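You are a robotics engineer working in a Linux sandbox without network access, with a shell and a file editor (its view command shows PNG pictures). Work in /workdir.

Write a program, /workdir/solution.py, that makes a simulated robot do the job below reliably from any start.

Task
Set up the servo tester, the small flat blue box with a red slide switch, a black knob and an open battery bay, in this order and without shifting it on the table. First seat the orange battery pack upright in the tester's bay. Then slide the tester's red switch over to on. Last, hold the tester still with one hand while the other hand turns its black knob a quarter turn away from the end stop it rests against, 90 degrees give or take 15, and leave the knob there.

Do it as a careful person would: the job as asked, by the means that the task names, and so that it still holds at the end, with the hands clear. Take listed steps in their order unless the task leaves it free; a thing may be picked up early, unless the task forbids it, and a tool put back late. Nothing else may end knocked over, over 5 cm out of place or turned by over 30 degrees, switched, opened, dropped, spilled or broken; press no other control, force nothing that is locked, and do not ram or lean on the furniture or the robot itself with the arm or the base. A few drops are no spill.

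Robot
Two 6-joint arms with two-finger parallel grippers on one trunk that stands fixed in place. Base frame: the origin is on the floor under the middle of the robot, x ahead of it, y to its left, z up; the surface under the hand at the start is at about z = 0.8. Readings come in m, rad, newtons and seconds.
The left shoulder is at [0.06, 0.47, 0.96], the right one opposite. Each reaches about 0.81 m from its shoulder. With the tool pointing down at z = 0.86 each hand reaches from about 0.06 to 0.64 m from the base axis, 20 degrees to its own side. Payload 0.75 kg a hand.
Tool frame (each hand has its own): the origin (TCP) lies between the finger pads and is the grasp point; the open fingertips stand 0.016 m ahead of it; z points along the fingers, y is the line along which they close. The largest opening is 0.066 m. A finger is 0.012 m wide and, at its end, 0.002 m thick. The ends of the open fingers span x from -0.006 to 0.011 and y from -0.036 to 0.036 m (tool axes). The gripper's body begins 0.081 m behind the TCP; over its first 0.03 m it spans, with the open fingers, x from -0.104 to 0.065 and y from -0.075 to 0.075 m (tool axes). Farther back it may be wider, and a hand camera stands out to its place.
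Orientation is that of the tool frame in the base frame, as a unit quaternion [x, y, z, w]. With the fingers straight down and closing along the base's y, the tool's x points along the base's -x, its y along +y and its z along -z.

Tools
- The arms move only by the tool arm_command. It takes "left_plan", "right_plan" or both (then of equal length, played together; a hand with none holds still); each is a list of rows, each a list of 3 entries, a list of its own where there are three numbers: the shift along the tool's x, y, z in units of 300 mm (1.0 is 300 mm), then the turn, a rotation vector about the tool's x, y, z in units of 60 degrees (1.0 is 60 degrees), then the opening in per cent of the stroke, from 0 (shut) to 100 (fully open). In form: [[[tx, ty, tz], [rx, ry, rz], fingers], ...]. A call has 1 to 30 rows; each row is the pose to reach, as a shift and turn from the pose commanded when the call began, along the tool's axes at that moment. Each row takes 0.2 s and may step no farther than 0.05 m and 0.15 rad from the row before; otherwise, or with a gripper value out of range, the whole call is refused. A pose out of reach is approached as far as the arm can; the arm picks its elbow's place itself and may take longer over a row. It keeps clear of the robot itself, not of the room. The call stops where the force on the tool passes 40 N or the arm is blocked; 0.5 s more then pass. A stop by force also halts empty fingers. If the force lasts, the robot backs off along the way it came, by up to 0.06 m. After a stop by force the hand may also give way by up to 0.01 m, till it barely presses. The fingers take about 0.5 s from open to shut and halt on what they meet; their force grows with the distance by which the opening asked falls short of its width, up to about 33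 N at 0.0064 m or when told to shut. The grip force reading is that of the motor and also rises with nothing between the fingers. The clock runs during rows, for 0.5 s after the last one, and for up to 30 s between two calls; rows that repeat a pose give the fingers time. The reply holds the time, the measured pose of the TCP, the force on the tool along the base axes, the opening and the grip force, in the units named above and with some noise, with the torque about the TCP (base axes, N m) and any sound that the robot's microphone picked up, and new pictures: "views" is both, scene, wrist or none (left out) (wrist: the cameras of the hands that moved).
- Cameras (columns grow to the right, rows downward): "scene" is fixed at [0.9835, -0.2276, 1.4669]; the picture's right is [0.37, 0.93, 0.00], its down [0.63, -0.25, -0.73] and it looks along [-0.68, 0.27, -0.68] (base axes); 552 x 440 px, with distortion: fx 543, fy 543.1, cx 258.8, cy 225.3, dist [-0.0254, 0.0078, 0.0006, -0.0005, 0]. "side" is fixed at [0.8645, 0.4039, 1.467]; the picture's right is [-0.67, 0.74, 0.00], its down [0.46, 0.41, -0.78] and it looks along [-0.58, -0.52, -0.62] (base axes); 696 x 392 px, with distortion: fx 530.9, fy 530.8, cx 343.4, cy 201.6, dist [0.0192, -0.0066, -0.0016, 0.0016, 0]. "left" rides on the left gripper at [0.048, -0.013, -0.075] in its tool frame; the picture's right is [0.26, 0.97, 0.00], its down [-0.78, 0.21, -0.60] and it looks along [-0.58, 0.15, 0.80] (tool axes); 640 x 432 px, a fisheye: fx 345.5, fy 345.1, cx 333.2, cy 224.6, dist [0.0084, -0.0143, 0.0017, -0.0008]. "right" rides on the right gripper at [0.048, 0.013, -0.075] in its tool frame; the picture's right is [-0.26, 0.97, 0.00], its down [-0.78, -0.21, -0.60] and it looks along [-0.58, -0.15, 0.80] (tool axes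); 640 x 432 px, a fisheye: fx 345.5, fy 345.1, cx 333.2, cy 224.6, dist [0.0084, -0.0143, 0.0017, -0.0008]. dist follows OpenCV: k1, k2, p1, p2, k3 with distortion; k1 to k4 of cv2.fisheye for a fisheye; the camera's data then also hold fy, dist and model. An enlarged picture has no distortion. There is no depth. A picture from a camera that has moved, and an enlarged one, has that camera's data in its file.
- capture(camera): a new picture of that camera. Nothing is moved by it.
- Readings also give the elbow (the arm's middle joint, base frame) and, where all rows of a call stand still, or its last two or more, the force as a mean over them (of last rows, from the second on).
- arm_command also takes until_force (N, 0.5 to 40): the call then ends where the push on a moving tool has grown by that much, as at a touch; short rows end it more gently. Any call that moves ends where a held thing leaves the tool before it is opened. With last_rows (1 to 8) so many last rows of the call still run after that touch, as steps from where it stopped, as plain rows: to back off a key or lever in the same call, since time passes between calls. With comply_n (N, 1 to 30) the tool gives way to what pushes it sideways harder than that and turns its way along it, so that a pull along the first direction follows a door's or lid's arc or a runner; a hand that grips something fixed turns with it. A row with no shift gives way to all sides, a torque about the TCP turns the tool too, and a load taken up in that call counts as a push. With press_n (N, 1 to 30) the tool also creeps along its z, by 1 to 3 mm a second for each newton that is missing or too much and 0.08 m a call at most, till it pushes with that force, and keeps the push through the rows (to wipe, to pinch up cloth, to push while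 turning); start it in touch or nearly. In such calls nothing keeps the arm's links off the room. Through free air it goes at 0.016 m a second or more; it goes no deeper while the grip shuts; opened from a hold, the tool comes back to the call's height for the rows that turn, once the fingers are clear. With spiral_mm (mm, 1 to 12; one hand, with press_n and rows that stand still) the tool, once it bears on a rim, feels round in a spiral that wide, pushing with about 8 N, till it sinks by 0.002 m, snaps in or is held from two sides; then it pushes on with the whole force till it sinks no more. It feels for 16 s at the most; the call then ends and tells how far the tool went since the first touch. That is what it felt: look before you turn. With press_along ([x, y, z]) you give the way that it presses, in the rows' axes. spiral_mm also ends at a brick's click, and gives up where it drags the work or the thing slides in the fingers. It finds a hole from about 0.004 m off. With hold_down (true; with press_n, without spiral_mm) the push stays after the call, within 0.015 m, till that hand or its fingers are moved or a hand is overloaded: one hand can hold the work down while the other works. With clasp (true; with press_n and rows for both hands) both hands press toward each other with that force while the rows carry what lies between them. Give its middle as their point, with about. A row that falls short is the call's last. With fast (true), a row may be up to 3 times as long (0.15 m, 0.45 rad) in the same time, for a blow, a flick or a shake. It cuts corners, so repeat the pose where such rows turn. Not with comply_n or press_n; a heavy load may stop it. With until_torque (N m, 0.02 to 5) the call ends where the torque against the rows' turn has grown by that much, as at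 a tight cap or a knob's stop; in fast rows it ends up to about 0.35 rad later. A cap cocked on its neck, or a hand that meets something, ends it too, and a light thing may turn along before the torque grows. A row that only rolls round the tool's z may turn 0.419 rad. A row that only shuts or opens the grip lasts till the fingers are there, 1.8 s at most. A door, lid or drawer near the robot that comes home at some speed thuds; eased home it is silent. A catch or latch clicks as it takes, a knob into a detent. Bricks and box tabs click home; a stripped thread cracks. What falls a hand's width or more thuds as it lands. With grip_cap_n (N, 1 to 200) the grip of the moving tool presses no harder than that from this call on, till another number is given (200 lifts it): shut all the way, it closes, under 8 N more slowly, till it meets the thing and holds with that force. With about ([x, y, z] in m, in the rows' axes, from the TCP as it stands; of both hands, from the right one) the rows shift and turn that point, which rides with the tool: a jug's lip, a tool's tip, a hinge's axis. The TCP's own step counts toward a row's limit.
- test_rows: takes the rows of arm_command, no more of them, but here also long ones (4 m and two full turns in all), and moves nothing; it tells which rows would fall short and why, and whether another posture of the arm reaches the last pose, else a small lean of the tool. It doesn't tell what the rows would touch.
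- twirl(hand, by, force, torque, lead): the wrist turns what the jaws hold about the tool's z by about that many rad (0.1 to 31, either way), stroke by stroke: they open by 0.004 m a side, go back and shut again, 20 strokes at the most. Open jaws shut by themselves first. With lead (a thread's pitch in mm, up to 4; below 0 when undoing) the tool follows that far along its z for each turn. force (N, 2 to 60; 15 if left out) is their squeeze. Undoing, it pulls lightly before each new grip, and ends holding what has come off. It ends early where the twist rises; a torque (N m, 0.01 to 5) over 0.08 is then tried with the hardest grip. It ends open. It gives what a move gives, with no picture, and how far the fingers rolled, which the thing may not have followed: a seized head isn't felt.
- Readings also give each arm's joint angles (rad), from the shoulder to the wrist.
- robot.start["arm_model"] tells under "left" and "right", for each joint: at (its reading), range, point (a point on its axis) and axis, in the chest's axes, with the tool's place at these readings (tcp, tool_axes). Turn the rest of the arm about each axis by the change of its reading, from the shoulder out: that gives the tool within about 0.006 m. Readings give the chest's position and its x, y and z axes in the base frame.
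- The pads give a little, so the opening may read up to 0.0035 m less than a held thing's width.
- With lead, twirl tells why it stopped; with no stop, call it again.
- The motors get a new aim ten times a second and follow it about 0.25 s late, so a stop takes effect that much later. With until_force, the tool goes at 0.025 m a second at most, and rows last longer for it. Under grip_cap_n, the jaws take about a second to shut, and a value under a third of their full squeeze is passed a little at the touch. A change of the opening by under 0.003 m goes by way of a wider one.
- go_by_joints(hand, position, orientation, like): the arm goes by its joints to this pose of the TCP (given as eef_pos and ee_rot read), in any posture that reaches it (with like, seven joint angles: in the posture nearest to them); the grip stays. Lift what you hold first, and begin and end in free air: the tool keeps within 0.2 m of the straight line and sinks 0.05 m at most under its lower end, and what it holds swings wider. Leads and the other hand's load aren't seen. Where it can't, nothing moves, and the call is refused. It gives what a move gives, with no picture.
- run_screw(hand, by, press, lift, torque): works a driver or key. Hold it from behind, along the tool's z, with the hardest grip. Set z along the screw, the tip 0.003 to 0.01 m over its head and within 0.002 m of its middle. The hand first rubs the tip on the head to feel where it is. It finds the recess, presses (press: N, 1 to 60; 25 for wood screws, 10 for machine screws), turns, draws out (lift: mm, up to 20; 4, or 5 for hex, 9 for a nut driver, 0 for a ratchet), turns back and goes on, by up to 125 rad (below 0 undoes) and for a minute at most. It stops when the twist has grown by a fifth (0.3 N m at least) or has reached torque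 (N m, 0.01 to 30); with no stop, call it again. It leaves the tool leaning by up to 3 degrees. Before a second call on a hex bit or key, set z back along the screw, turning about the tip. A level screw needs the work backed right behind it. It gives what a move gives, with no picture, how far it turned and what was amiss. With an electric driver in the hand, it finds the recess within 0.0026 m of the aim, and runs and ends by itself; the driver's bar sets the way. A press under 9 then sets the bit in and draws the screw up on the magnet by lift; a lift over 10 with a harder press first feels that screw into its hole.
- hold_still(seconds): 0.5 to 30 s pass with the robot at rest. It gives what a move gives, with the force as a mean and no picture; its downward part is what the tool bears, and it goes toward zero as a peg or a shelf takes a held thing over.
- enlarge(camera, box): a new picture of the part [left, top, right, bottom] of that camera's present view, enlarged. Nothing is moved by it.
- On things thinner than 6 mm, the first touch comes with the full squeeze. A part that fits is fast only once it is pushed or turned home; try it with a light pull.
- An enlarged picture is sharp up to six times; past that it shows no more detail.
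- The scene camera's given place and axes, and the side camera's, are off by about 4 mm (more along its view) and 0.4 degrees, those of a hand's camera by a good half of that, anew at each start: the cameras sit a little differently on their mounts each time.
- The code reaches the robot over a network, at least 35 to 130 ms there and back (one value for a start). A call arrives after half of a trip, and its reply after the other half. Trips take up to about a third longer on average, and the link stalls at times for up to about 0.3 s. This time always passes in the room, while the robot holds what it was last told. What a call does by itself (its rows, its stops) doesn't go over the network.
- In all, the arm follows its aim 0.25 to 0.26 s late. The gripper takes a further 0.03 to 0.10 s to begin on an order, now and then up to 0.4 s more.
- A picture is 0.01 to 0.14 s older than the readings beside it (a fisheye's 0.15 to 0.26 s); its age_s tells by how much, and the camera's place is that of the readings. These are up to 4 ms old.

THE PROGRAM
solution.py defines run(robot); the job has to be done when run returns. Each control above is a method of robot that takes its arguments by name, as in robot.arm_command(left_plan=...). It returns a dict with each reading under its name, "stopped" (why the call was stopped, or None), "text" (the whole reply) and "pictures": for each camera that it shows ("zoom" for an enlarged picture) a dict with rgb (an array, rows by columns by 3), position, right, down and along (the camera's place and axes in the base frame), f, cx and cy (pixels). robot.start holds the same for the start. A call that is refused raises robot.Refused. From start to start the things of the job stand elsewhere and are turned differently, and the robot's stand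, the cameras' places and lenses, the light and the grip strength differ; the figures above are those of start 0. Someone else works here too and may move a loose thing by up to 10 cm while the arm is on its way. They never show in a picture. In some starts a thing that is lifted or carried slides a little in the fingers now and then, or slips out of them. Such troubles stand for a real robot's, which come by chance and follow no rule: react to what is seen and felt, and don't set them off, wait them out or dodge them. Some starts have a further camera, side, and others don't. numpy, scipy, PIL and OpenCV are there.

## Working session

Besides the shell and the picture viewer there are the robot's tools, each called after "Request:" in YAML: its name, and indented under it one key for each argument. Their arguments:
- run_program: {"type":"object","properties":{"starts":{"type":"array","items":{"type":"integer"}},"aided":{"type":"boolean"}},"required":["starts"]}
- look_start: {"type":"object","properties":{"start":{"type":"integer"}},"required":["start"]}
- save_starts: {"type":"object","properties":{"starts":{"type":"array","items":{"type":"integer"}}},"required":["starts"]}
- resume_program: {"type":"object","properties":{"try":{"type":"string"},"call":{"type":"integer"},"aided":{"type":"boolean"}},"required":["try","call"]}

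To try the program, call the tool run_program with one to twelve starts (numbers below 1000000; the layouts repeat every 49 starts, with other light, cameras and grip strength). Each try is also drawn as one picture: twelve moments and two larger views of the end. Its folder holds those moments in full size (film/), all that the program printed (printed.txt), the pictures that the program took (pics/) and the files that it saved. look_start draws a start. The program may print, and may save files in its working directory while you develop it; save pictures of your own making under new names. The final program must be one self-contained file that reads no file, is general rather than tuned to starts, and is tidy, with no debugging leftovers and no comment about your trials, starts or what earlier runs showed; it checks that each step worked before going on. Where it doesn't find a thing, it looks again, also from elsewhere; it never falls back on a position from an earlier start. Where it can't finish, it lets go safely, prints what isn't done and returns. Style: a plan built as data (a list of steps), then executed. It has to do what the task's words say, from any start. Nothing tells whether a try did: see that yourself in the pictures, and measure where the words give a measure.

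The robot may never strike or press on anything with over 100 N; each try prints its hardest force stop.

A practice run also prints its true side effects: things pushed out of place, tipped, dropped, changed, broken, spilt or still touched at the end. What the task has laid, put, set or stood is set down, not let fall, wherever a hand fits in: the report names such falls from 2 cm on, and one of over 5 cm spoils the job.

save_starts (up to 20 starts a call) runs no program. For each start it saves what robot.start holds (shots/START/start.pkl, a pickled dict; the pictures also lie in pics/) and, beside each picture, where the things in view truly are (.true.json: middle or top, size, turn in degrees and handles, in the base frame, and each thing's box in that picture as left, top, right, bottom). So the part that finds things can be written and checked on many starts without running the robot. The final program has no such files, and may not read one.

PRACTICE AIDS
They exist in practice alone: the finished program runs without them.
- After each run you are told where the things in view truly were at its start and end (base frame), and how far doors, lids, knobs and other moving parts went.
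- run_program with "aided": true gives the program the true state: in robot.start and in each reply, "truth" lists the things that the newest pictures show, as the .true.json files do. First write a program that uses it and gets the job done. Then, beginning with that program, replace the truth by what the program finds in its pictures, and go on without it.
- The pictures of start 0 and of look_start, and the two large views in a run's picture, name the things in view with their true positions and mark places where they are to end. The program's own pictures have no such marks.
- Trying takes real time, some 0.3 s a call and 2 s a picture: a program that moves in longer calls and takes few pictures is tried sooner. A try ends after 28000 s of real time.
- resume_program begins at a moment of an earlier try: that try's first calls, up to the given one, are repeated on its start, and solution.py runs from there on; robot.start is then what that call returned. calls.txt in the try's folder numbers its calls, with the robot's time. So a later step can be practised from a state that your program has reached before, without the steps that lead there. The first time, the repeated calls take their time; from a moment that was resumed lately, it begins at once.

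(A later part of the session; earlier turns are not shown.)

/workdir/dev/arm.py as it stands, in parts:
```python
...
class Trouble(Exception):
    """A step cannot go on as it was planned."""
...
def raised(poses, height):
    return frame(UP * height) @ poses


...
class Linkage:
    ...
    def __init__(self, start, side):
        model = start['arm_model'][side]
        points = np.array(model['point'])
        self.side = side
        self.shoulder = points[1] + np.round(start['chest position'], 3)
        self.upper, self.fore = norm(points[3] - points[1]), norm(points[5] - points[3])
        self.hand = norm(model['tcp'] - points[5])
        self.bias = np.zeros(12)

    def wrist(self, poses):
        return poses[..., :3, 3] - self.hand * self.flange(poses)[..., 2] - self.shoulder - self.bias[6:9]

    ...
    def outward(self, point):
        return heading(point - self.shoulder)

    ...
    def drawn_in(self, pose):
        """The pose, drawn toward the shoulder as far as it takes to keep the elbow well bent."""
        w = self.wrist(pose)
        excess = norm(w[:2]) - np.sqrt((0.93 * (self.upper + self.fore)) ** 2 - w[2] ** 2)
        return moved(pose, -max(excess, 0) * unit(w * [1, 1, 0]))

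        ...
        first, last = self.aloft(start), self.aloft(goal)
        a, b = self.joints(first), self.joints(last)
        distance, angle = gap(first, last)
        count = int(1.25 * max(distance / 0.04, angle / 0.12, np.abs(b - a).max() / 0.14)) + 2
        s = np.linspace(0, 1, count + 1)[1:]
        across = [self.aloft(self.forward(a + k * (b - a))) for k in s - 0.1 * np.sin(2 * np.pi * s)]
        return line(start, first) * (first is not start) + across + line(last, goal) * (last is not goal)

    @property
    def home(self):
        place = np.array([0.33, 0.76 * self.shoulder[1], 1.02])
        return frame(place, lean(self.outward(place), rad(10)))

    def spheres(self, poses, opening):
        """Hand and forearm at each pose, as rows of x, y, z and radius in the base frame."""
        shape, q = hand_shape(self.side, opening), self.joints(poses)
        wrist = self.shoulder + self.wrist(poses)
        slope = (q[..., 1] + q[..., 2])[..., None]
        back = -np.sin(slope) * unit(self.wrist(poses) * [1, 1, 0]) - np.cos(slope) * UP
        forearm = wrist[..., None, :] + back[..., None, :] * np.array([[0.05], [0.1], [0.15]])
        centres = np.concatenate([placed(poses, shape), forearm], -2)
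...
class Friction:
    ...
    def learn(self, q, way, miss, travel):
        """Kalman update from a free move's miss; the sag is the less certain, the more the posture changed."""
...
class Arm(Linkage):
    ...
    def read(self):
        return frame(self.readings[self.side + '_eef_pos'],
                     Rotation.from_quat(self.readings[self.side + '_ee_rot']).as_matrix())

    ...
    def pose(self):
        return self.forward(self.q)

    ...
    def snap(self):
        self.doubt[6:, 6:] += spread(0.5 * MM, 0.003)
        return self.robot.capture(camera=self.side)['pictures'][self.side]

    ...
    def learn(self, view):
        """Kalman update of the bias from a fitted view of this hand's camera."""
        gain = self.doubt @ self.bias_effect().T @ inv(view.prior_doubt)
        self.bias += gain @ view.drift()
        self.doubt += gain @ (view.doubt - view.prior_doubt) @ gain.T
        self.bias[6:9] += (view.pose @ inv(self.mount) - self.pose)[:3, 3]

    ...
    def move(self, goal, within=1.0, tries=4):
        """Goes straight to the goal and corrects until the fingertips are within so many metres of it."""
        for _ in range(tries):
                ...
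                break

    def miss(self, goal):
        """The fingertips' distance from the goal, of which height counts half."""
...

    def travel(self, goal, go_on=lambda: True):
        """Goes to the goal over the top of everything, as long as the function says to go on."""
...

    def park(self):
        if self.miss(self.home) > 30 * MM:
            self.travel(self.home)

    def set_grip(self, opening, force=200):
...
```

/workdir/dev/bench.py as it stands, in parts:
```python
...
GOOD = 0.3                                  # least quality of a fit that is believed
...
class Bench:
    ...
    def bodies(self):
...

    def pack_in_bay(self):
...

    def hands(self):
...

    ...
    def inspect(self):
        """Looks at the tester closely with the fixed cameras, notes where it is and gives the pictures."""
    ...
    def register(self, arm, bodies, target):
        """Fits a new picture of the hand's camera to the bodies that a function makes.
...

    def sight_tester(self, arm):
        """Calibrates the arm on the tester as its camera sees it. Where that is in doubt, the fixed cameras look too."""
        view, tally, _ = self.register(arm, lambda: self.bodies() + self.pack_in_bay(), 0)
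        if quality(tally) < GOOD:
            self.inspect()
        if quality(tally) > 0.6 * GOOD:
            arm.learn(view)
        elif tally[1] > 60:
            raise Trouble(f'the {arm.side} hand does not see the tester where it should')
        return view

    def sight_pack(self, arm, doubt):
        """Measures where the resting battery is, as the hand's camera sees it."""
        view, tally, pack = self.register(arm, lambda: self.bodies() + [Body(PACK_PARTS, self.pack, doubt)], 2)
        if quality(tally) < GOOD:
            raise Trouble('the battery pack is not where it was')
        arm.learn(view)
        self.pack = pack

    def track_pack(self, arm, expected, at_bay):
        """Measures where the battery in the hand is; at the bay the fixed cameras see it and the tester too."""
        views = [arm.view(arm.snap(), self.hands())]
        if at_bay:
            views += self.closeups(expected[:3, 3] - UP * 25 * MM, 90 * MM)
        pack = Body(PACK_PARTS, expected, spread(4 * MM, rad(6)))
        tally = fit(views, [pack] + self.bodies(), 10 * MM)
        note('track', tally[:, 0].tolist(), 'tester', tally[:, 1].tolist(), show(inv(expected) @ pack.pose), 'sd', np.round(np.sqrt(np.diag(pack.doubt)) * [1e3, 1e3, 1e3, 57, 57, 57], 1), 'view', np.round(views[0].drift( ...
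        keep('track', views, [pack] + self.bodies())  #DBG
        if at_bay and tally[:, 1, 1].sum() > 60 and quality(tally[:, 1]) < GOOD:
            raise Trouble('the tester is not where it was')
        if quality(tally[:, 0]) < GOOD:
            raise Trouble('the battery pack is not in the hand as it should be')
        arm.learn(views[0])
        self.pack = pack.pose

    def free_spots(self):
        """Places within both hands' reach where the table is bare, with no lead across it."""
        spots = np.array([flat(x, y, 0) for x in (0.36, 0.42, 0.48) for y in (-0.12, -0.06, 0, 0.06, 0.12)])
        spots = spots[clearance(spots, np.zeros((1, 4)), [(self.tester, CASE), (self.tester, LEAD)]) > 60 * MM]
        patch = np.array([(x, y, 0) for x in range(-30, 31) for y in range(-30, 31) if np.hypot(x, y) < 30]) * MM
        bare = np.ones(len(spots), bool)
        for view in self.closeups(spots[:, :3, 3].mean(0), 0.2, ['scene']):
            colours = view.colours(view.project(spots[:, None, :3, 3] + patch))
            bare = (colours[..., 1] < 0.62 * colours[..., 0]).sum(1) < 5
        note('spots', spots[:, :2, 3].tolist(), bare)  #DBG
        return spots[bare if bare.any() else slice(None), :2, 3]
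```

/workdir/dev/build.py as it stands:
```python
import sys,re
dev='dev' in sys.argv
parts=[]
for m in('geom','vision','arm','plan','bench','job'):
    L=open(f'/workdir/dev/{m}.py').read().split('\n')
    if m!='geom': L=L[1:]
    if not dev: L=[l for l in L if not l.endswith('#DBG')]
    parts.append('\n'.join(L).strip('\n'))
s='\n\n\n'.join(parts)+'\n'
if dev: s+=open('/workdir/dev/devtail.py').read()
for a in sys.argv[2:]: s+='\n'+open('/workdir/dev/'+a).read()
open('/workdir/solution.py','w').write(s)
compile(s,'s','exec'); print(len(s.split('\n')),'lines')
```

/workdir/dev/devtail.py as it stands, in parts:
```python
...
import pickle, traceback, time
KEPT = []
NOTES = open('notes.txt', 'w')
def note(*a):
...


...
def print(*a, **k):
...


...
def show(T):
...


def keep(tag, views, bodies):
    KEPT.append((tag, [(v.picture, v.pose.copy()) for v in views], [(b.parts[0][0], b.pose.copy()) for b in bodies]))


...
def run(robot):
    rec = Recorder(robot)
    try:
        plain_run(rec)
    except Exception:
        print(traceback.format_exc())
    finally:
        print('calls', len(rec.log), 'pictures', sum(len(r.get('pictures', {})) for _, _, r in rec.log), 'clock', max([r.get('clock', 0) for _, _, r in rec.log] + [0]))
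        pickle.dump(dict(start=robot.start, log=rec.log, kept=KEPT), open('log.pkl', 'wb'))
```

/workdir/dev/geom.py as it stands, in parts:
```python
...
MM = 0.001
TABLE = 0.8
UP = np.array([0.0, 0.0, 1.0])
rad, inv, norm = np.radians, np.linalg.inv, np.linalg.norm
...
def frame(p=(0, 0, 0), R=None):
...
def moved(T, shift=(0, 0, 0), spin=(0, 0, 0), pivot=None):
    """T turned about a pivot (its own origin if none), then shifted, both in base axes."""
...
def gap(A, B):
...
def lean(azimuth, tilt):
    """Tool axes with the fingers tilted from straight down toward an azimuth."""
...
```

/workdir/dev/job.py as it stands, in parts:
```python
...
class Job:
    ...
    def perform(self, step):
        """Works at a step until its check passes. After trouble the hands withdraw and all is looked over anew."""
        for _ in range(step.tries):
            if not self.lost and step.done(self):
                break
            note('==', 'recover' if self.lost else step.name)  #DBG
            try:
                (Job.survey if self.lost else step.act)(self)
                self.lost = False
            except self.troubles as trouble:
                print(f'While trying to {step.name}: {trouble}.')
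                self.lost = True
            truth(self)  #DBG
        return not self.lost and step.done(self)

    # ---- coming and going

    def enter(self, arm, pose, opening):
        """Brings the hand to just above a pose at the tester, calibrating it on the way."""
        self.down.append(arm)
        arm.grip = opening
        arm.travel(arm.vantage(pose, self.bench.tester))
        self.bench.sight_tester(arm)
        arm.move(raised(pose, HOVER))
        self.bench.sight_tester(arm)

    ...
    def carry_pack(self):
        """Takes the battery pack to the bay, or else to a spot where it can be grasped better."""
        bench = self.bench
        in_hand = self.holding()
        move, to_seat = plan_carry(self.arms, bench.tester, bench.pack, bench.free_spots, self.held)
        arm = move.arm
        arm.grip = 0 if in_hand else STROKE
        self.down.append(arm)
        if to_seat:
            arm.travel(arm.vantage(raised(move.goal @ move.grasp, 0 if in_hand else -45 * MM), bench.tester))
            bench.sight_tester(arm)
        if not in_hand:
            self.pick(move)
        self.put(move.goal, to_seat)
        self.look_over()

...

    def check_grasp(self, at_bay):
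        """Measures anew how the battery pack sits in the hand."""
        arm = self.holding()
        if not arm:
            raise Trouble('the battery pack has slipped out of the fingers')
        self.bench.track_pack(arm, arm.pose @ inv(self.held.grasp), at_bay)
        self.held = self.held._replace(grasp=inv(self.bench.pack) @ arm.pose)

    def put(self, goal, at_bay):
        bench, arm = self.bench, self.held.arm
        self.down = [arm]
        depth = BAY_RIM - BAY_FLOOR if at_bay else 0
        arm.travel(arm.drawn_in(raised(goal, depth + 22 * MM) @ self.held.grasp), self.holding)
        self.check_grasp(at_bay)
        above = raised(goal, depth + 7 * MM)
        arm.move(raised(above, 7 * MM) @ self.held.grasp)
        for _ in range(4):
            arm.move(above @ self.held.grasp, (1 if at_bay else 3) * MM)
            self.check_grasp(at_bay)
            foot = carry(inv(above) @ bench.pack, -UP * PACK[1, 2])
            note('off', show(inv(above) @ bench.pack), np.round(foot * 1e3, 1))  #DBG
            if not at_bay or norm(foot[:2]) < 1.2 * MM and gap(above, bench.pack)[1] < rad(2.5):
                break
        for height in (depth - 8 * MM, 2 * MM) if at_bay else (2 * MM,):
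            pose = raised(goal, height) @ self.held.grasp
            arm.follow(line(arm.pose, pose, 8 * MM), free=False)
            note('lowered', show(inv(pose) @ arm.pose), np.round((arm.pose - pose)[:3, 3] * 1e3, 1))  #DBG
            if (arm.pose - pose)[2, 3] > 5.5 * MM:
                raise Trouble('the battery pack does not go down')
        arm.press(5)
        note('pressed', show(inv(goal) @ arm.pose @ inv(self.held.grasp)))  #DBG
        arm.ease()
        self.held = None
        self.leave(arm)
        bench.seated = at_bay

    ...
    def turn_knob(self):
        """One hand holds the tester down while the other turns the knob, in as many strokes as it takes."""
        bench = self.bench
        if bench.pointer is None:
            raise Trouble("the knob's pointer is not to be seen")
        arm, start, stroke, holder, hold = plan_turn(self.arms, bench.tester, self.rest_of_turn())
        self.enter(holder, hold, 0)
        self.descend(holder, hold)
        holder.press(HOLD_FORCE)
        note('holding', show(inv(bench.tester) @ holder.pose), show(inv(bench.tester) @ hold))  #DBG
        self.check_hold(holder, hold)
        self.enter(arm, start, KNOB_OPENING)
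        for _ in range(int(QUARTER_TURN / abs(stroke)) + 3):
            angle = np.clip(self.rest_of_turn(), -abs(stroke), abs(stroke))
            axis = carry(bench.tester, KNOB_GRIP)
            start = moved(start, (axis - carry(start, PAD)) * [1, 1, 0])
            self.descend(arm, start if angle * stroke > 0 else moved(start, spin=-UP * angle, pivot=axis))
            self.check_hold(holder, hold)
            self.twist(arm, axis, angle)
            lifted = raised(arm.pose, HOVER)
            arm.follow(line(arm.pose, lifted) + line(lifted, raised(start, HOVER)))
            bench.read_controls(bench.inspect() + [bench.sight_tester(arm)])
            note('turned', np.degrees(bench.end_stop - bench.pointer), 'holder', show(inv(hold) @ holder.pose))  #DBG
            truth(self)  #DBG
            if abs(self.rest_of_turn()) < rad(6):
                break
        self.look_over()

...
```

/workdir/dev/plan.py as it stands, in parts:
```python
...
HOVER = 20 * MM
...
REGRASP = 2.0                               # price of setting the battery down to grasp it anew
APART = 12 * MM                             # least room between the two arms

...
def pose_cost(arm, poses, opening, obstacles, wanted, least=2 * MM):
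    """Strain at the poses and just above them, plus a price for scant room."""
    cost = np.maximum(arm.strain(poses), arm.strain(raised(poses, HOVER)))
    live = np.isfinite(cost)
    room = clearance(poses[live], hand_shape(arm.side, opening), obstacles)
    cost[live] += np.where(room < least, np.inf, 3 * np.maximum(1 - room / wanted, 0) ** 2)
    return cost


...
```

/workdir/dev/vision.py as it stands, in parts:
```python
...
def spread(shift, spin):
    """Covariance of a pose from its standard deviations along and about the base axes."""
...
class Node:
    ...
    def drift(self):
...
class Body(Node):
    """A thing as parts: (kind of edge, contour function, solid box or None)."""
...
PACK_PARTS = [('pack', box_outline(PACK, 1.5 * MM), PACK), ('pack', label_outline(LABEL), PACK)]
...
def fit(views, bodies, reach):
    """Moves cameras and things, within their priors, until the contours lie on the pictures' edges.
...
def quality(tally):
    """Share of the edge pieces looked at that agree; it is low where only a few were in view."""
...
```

View /tmp/a.png

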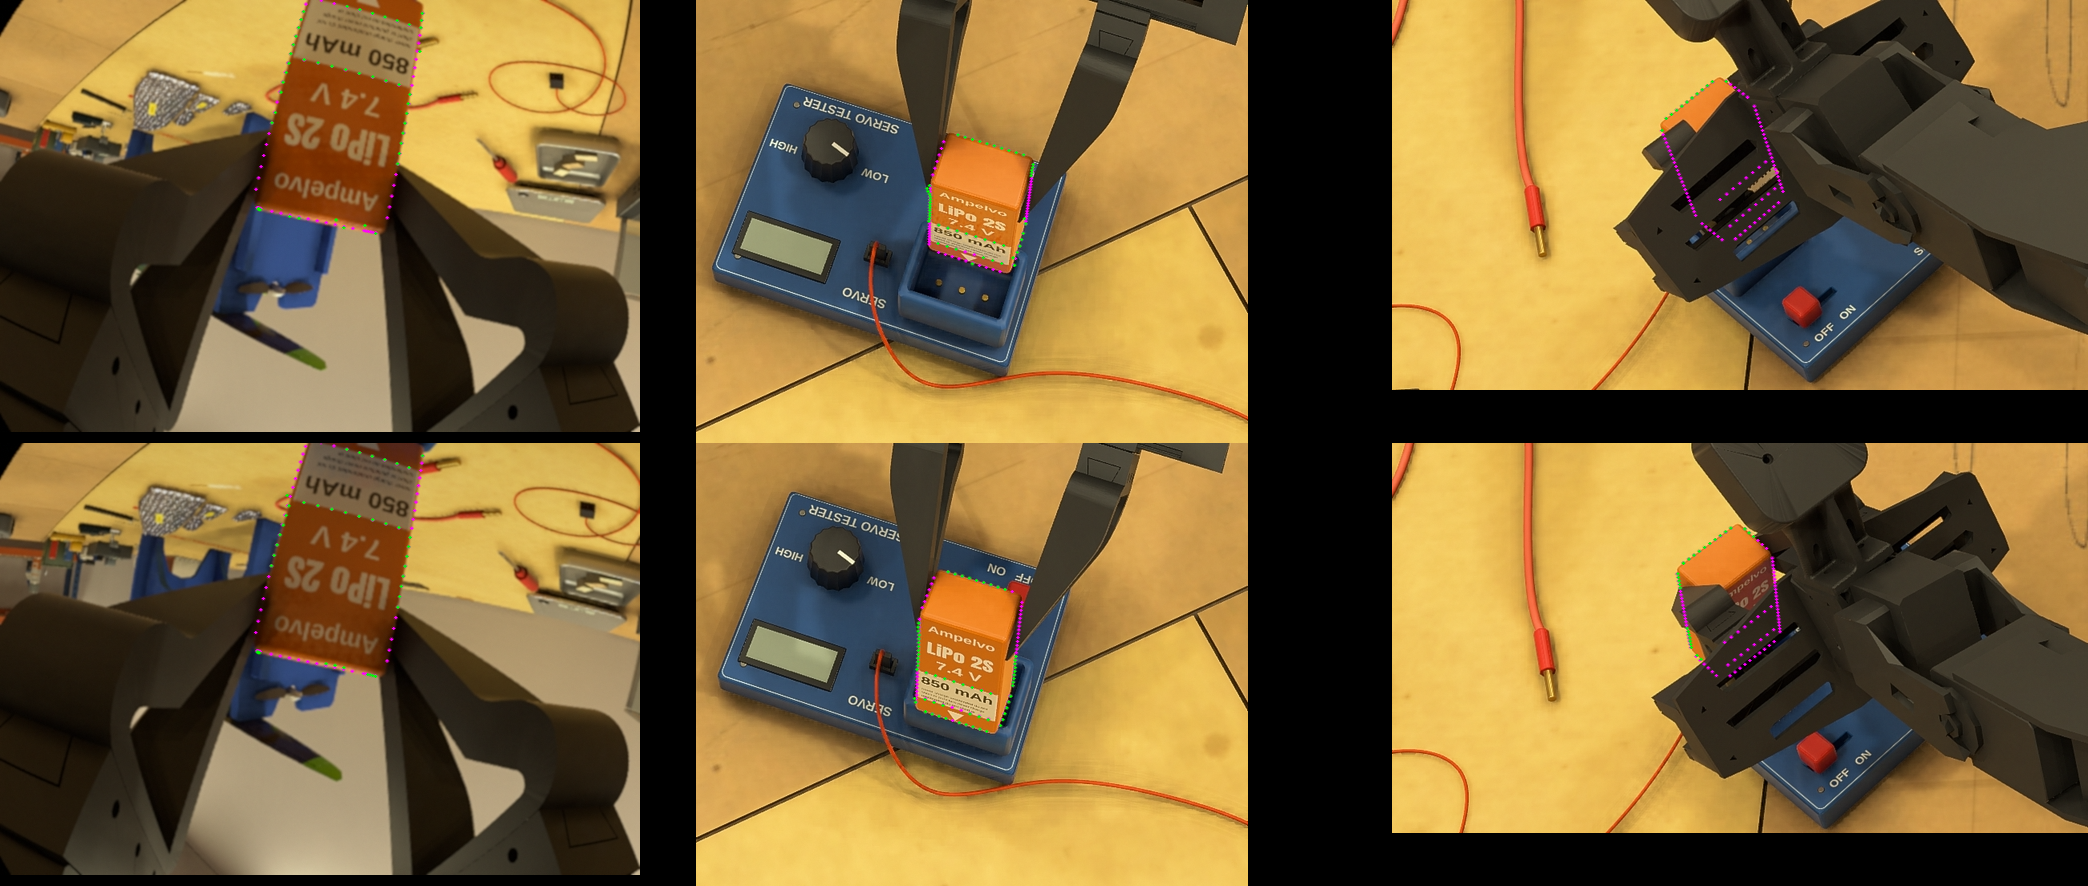

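```bash
cd /workdir/dev; python3 - <<'E'
s=open('bench.py').read()
a=s.index("    def track_pack(self"); b=s.index("    def free_spots")
s=s[:a]+'''    def track_pack(self, arm, expected):
        """Measures with every camera where the battery in the hand is, which may have sagged or swung in the fingers."""
        picture, closeups, options = arm.snap(), self.closeups(expected[:3, 3] - UP * 25 * MM, 90 * MM), []
        for sag, swing in itertools.product((0, 6 * MM), (0, -0.15, 0.15)):
            view, guess = arm.view(picture, self.hands()), moved(expected, -UP * sag, arm.pose[:3, 1] * swing)
            pack = Body(PACK_PARTS, guess, spread(4 * MM, rad(6)))
            options.append((fit([view] + closeups, [pack] + self.bodies(), 6 * MM), view, pack))
        tally, view, pack = max(options, key=lambda option: option[0][:, 0, 0].sum())
        note('track', [o[0][:, 0, 0].sum().item() for o in options], tally[:, 0].tolist(), 'tester', tally[:, 1].tolist(), show(inv(expected) @ pack.pose), 'sd', np.round(np.sqrt(np.diag(pack.doubt)) * [1e3, 1e3, 1e3, 57, 57, 57], 1), 'view', np.round(view.drift() * [1e3, 1e3, 1e3, 57, 57, 57], 1))  #DBG
        keep('track', [view] + closeups, [pack] + self.bodies())  #DBG
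        if tally[1:, 1, 1].sum() > 150 and quality(tally[1:, 1]) < GOOD:
            raise Trouble('the tester is not where it was')
        if quality(tally[:, 0]) < GOOD:
            raise Trouble('the battery pack is not in the hand as it should be')
        arm.learn(view)
        self.pack = pack.pose

'''+s[b:]
a=s.index("    def sight_tester(self"); b=s.index("    def sight_pack")
s=s[:a]+'''    def sight_tester(self, arm):
        """Calibrates the arm on the tester and gives its camera's picture in a list, which is empty if it shows too little.

        Where the picture leaves a doubt, the fixed cameras make sure that the tester is still in its place."""
        view, tally, _ = self.register(arm, lambda: self.bodies() + self.pack_in_bay(), 0)
        if quality(tally) < GOOD:
            self.inspect()
        if quality(tally) < 0.7 * GOOD:
            return []
        arm.learn(view)
        return [view]

'''+s[b:]
open('bench.py','w').write(s)

s=open('job.py').read()
s=s.replace('''    def enter(self, arm, pose, opening):
        """Brings the hand to just above a pose at the tester, calibrating it on the way."""
        self.down.append(arm)
        arm.grip = opening
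        arm.travel(arm.vantage(pose, self.bench.tester))
        self.bench.sight_tester(arm)
        arm.move(raised(pose, HOVER))
''','''    def calibrate(self, arm, pose):
        """Has the hand sight the tester from the vantage of a pose, or else from other places, and ends at that vantage."""
        tester = self.bench.tester
        vantage = arm.vantage(pose, tester)
        for lookout in (vantage, arm.drawn_in(raised(vantage, 60 * MM)), arm.overhead(tester[:3, 3])):
            arm.travel(lookout)
            if self.bench.sight_tester(arm):
                return arm.reach(vantage)
        raise Trouble(f'the {arm.side} hand does not see the tester where it should')

    def enter(self, arm, pose, opening):
        """Brings the hand to just above a pose at the tester, calibrating it on the way."""
        self.down.append(arm)
        arm.grip = opening
        self.calibrate(arm, pose)
        arm.move(raised(pose, HOVER))
''')
s=s.replace('''            arm.travel(arm.vantage(raised(move.goal @ move.grasp, 0 if in_hand else -45 * MM), bench.tester))
            bench.sight_tester(arm)
''','''            self.calibrate(arm, raised(move.goal @ move.grasp, 0 if in_hand else -45 * MM))
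''')
s=s.replace("bench.inspect() + [bench.sight_tester(arm)]","bench.inspect() + bench.sight_tester(arm)")
s=s.replace("def check_grasp(self, at_bay):","def check_grasp(self):").replace("self.check_grasp(at_bay)","self.check_grasp()").replace("arm.pose @ inv(self.held.grasp), at_bay)","arm.pose @ inv(self.held.grasp))")
s=s.replace('''                self.lost = True
            truth''','''                self.lost = True
                for arm in self.down:
                    arm.shunned.append(arm.pose[:3, :3])
            truth''')
open('job.py','w').write(s)

s=open('arm.py').read()
s=s.replace('''        self.bias = np.zeros(12)

    def wrist''','''        self.bias = np.zeros(12)
        self.shunned = []           # the tool's axes at moments of trouble; later plans keep away from them

    def wrist''')
s=s.replace('''    @property
    def home(self):
        place = np.array([0.33, 0.76 * self.shoulder[1], 1.02])
        return frame(place, lean(self.outward(place), rad(10)))
''','''    def overhead(self, place):
        """A pose from which the hand's camera looks down on a place."""
        return self.drawn_in(frame([*place[:2], 1.02], lean(self.outward(place), rad(10))))

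    @property
    def home(self):
        return self.overhead(np.array([0.33, 0.76 * self.shoulder[1], TABLE]))
''')
s=s.replace('''    def park(self):
        if self.miss(self.home) > 30 * MM:
            self.travel(self.home)
''','''    def reach(self, goal):
        """Travels to the goal unless the hand is near it already."""
        if self.miss(goal) > 30 * MM or gap(self.pose, goal)[1] > rad(15):
            self.travel(goal)

    def park(self):
        self.reach(self.home)
''')
open('arm.py','w').write(s)

s=open('plan.py').read()
s=s.replace('''    live = np.isfinite(cost)
    room''','''    for axes in arm.shunned:
        cost += SHUN * (np.abs(poses[..., :3, :3] - axes).max((-2, -1)) < 0.25)
    live = np.isfinite(cost)
    room''')
s=s.replace('''"""Strain at the poses and just above them, plus a price for scant room."""''','''"""Strain at the poses and just above them, plus a price for scant room and for what has gone wrong before."""''')
s=s.replace('''APART = 12''','''SHUN = 0.5                                  # price of a pose like one at which there was trouble
APART = 12''')
open('plan.py','w').write(s)
E
grep -n "LOOKOUTS" -A3 bench.py | head -20
```

```text
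5:LOOKOUTS = [(0.3, 0.05), (0.36, 0.3), (0.5, 0.2)]   # where a hand looks from, mirrored for the right one
6-
7-
8-class Bench:
--
36:            for x, y in LOOKOUTS:
37-                place = np.array([x, y * np.sign(arm.shoulder[1]), 1.05])
38-                arm.travel(arm.drawn_in(frame(place, lean(arm.outward(place), 0))))
39-                yield arm.side, View(arm.snap(), arm.pose @ arm.mount, blinds=self.hands())
```

```bash
cd /workdir/dev; python3 - <<'E'
s=open('job.py').read()
a=s.index("    def calibrate(self"); b=s.index("    def enter(self")
s=s[:a]+'''    def calibrate(self, arm, pose):
        """Has the hand sight the tester from the vantage of a pose or, failing that and given room, from overhead."""
        tester = self.bench.tester
        vantage = arm.vantage(pose, tester)
        for lookout in [vantage, arm.overhead(tester[:3, 3])] if self.down == [arm] else [vantage]:
            arm.travel(lookout)
            if self.bench.sight_tester(arm):
                return arm.reach(vantage)
        raise Trouble(f'the {arm.side} hand does not see the tester where it should')

'''+s[b:]
open('job.py','w').write(s)
s=open('bench.py').read()
s=s.replace('''                place = np.array([x, y * np.sign(arm.shoulder[1]), 1.05])
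                arm.travel(arm.drawn_in(frame(place, lean(arm.outward(place), 0))))
''','''                arm.travel(arm.overhead(np.array([x, y * np.sign(arm.shoulder[1]), TABLE])))
''')
open('bench.py','w').write(s)
s=open('devtail.py').read()
s=s.replace("[(b.parts[0][0], b.pose.copy()) for b in bodies]))","[(b.parts[0][0], b.pose.copy()) for b in bodies]))\n    BLINDS.append([v.blinds for v in views])").replace("KEPT = []","KEPT, BLINDS = [], []").replace("kept=KEPT","kept=KEPT, blinds=BLINDS")
open('devtail.py','w').write(s)
E
cat t_survey.py t_plan.py; python3 build.py dev
```

```text
# offline: rough spotting + pack finding on start pictures (no zoom)
from v1 import *
import time
L=json.load(open('../layouts.json'))
for s in list(range(0,40,2))+[49,50,51,98,99,490,491]:
    st=pickle.load(open(f'../shots/{s}/start.pkl','rb')); l=L[str(s%49)]; o=str(s)
    for n in('scene','side'):
        v=View(st['pictures'][n],camera_pose(st['pictures'][n])); t0=time.time(); T=spot_tester(v)
        o+=' | '+('None' if T is None else '%3.0f %3.0f'%(norm(T[:2,3]-l['t'][:2])*1e3,np.degrees(wrap(heading(T[:3,0])-rad(l['t'][2])))))+' %.1fs'%(time.time()-t0)
        o+=' blobs '+str([round(norm(p[:2]-l['b'][:2])*1e3) for p in blobs(v,is_orange(v.rgb),TABLE+.025,3e-4,5e-3)])
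    print(o,flush=True)
from dbg import *
from plan import *
import plan,time
L=json.load(open('../layouts.json')); st=pickle.load(open('../shots/0/start.pkl','rb'))
arms=[Linkage(st,s) for s in('left','right')]
out=[]; plan.note=lambda *a:out.append(' '.join(map(str,a)))
for s in (sys.argv[1:] or L):
    l=L[s]; T=flat(*l['t'][:2],rad(l['t'][2])); t0=time.time(); out.clear()
    for f in(lambda:plan_slide(arms,T,0),lambda:plan_turn(arms,T,rad(-90))):
        try: f()
        except Trouble as e: out.append('FAIL')
    print(s,' | '.join(out),'%.0fs'%(time.time()-t0),flush=True)
1677 lines
```

```bash
cd /workdir/dev; sed -i 's/^for s in list(range(0,40,2))+.*/for s in sorted(int(d.split("\/")[-1]) for d in glob.glob("..\/shots\/*"))[int(sys.argv[1])::2]:/' t_survey.py; (OMP_NUM_THREADS=1 python3 t_survey.py 0 > /tmp/o0 & OMP_NUM_THREADS=1 python3 t_survey.py 1 > /tmp/o1; wait); cat /tmp/o0 /tmp/o1 | wc -l; cat /tmp/o0 /tmp/o1 | python3 -c "
import sys,re
for l in sys.stdin:
    p=l.split('|')[1:]; bad=False
    for q in p:
        w=q.split()
        if w[0]=='None' or float(w[0])>12 or abs(float(w[1]))>5: bad=True
        b=eval(q.split('blobs')[1]); bad|= not b or min(b)>25
    if bad: print(l,end='')"
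```

```text
78
8 |   4   2 0.3s blobs [11] |   7   2 0.2s blobs [26, 343, 271]
16 |   8  -1 0.3s blobs [31] |   2  -1 0.3s blobs [18]
24 |  13   1 0.3s blobs [31] |   0   1 0.3s blobs [12, 468]
32 |  14  -2 0.3s blobs [39] |  12  -2 0.3s blobs [33, 542]
38 |  10  -1 0.3s blobs [14, 188, 387] |  10  -1 0.3s blobs [354, 33]
100 |   3   1 0.3s blobs [19] |   1   1 0.3s blobs [443, 40]
257 |   7  -1 0.3s blobs [27, 269] |   4  -1 0.3s blobs [17, 549]
460 |  11  -1 0.3s blobs [26] |   2  -1 0.3s blobs [16]
491 |  16   1 0.3s blobs [20] |   5   1 0.3s blobs [16]
49002 |   5   1 0.3s blobs [12] |   9   1 0.4s blobs [29, 344, 337]
490003 |  28   1 0.4s blobs [412, 42] |   2   1 0.3s blobs [11]
13 |  13   2 0.3s blobs [24] |   7   2 0.3s blobs [18, 204]
19 |   6  -1 0.3s blobs [29] |   5  -1 0.3s blobs [25, 419]
21 |   8  -3 0.3s blobs [31] |   9  -3 0.3s blobs [27]
23 |   9   1 0.3s blobs [30] |   6   1 0.3s blobs [23]
25 |   6  -0 0.3s blobs [6] |  10  -0 0.3s blobs [35, 339, 378]
29 |  10   2 0.3s blobs [27] |   2   2 0.3s blobs [24]
33 |  15  -1 0.3s blobs [1, 417] |   5  -1 0.3s blobs [11]
35 |   8   2 0.3s blobs [14] |   9   2 0.3s blobs [28]
37 |   3  -3 0.3s blobs [563, 34] |   7   3 0.3s blobs [13]
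39 |  12  -0 0.3s blobs [18] |  10  -0 0.3s blobs [26]
308 |  12  -1 0.3s blobs [40] |   2  -1 0.3s blobs [10]
490 |  15  -2 0.3s blobs [17] |   6   4 0.3s blobs [4, 625, 227, 72]
492 |  10   1 0.3s blobs [26, 428] |   5   1 0.3s blobs [13]
```

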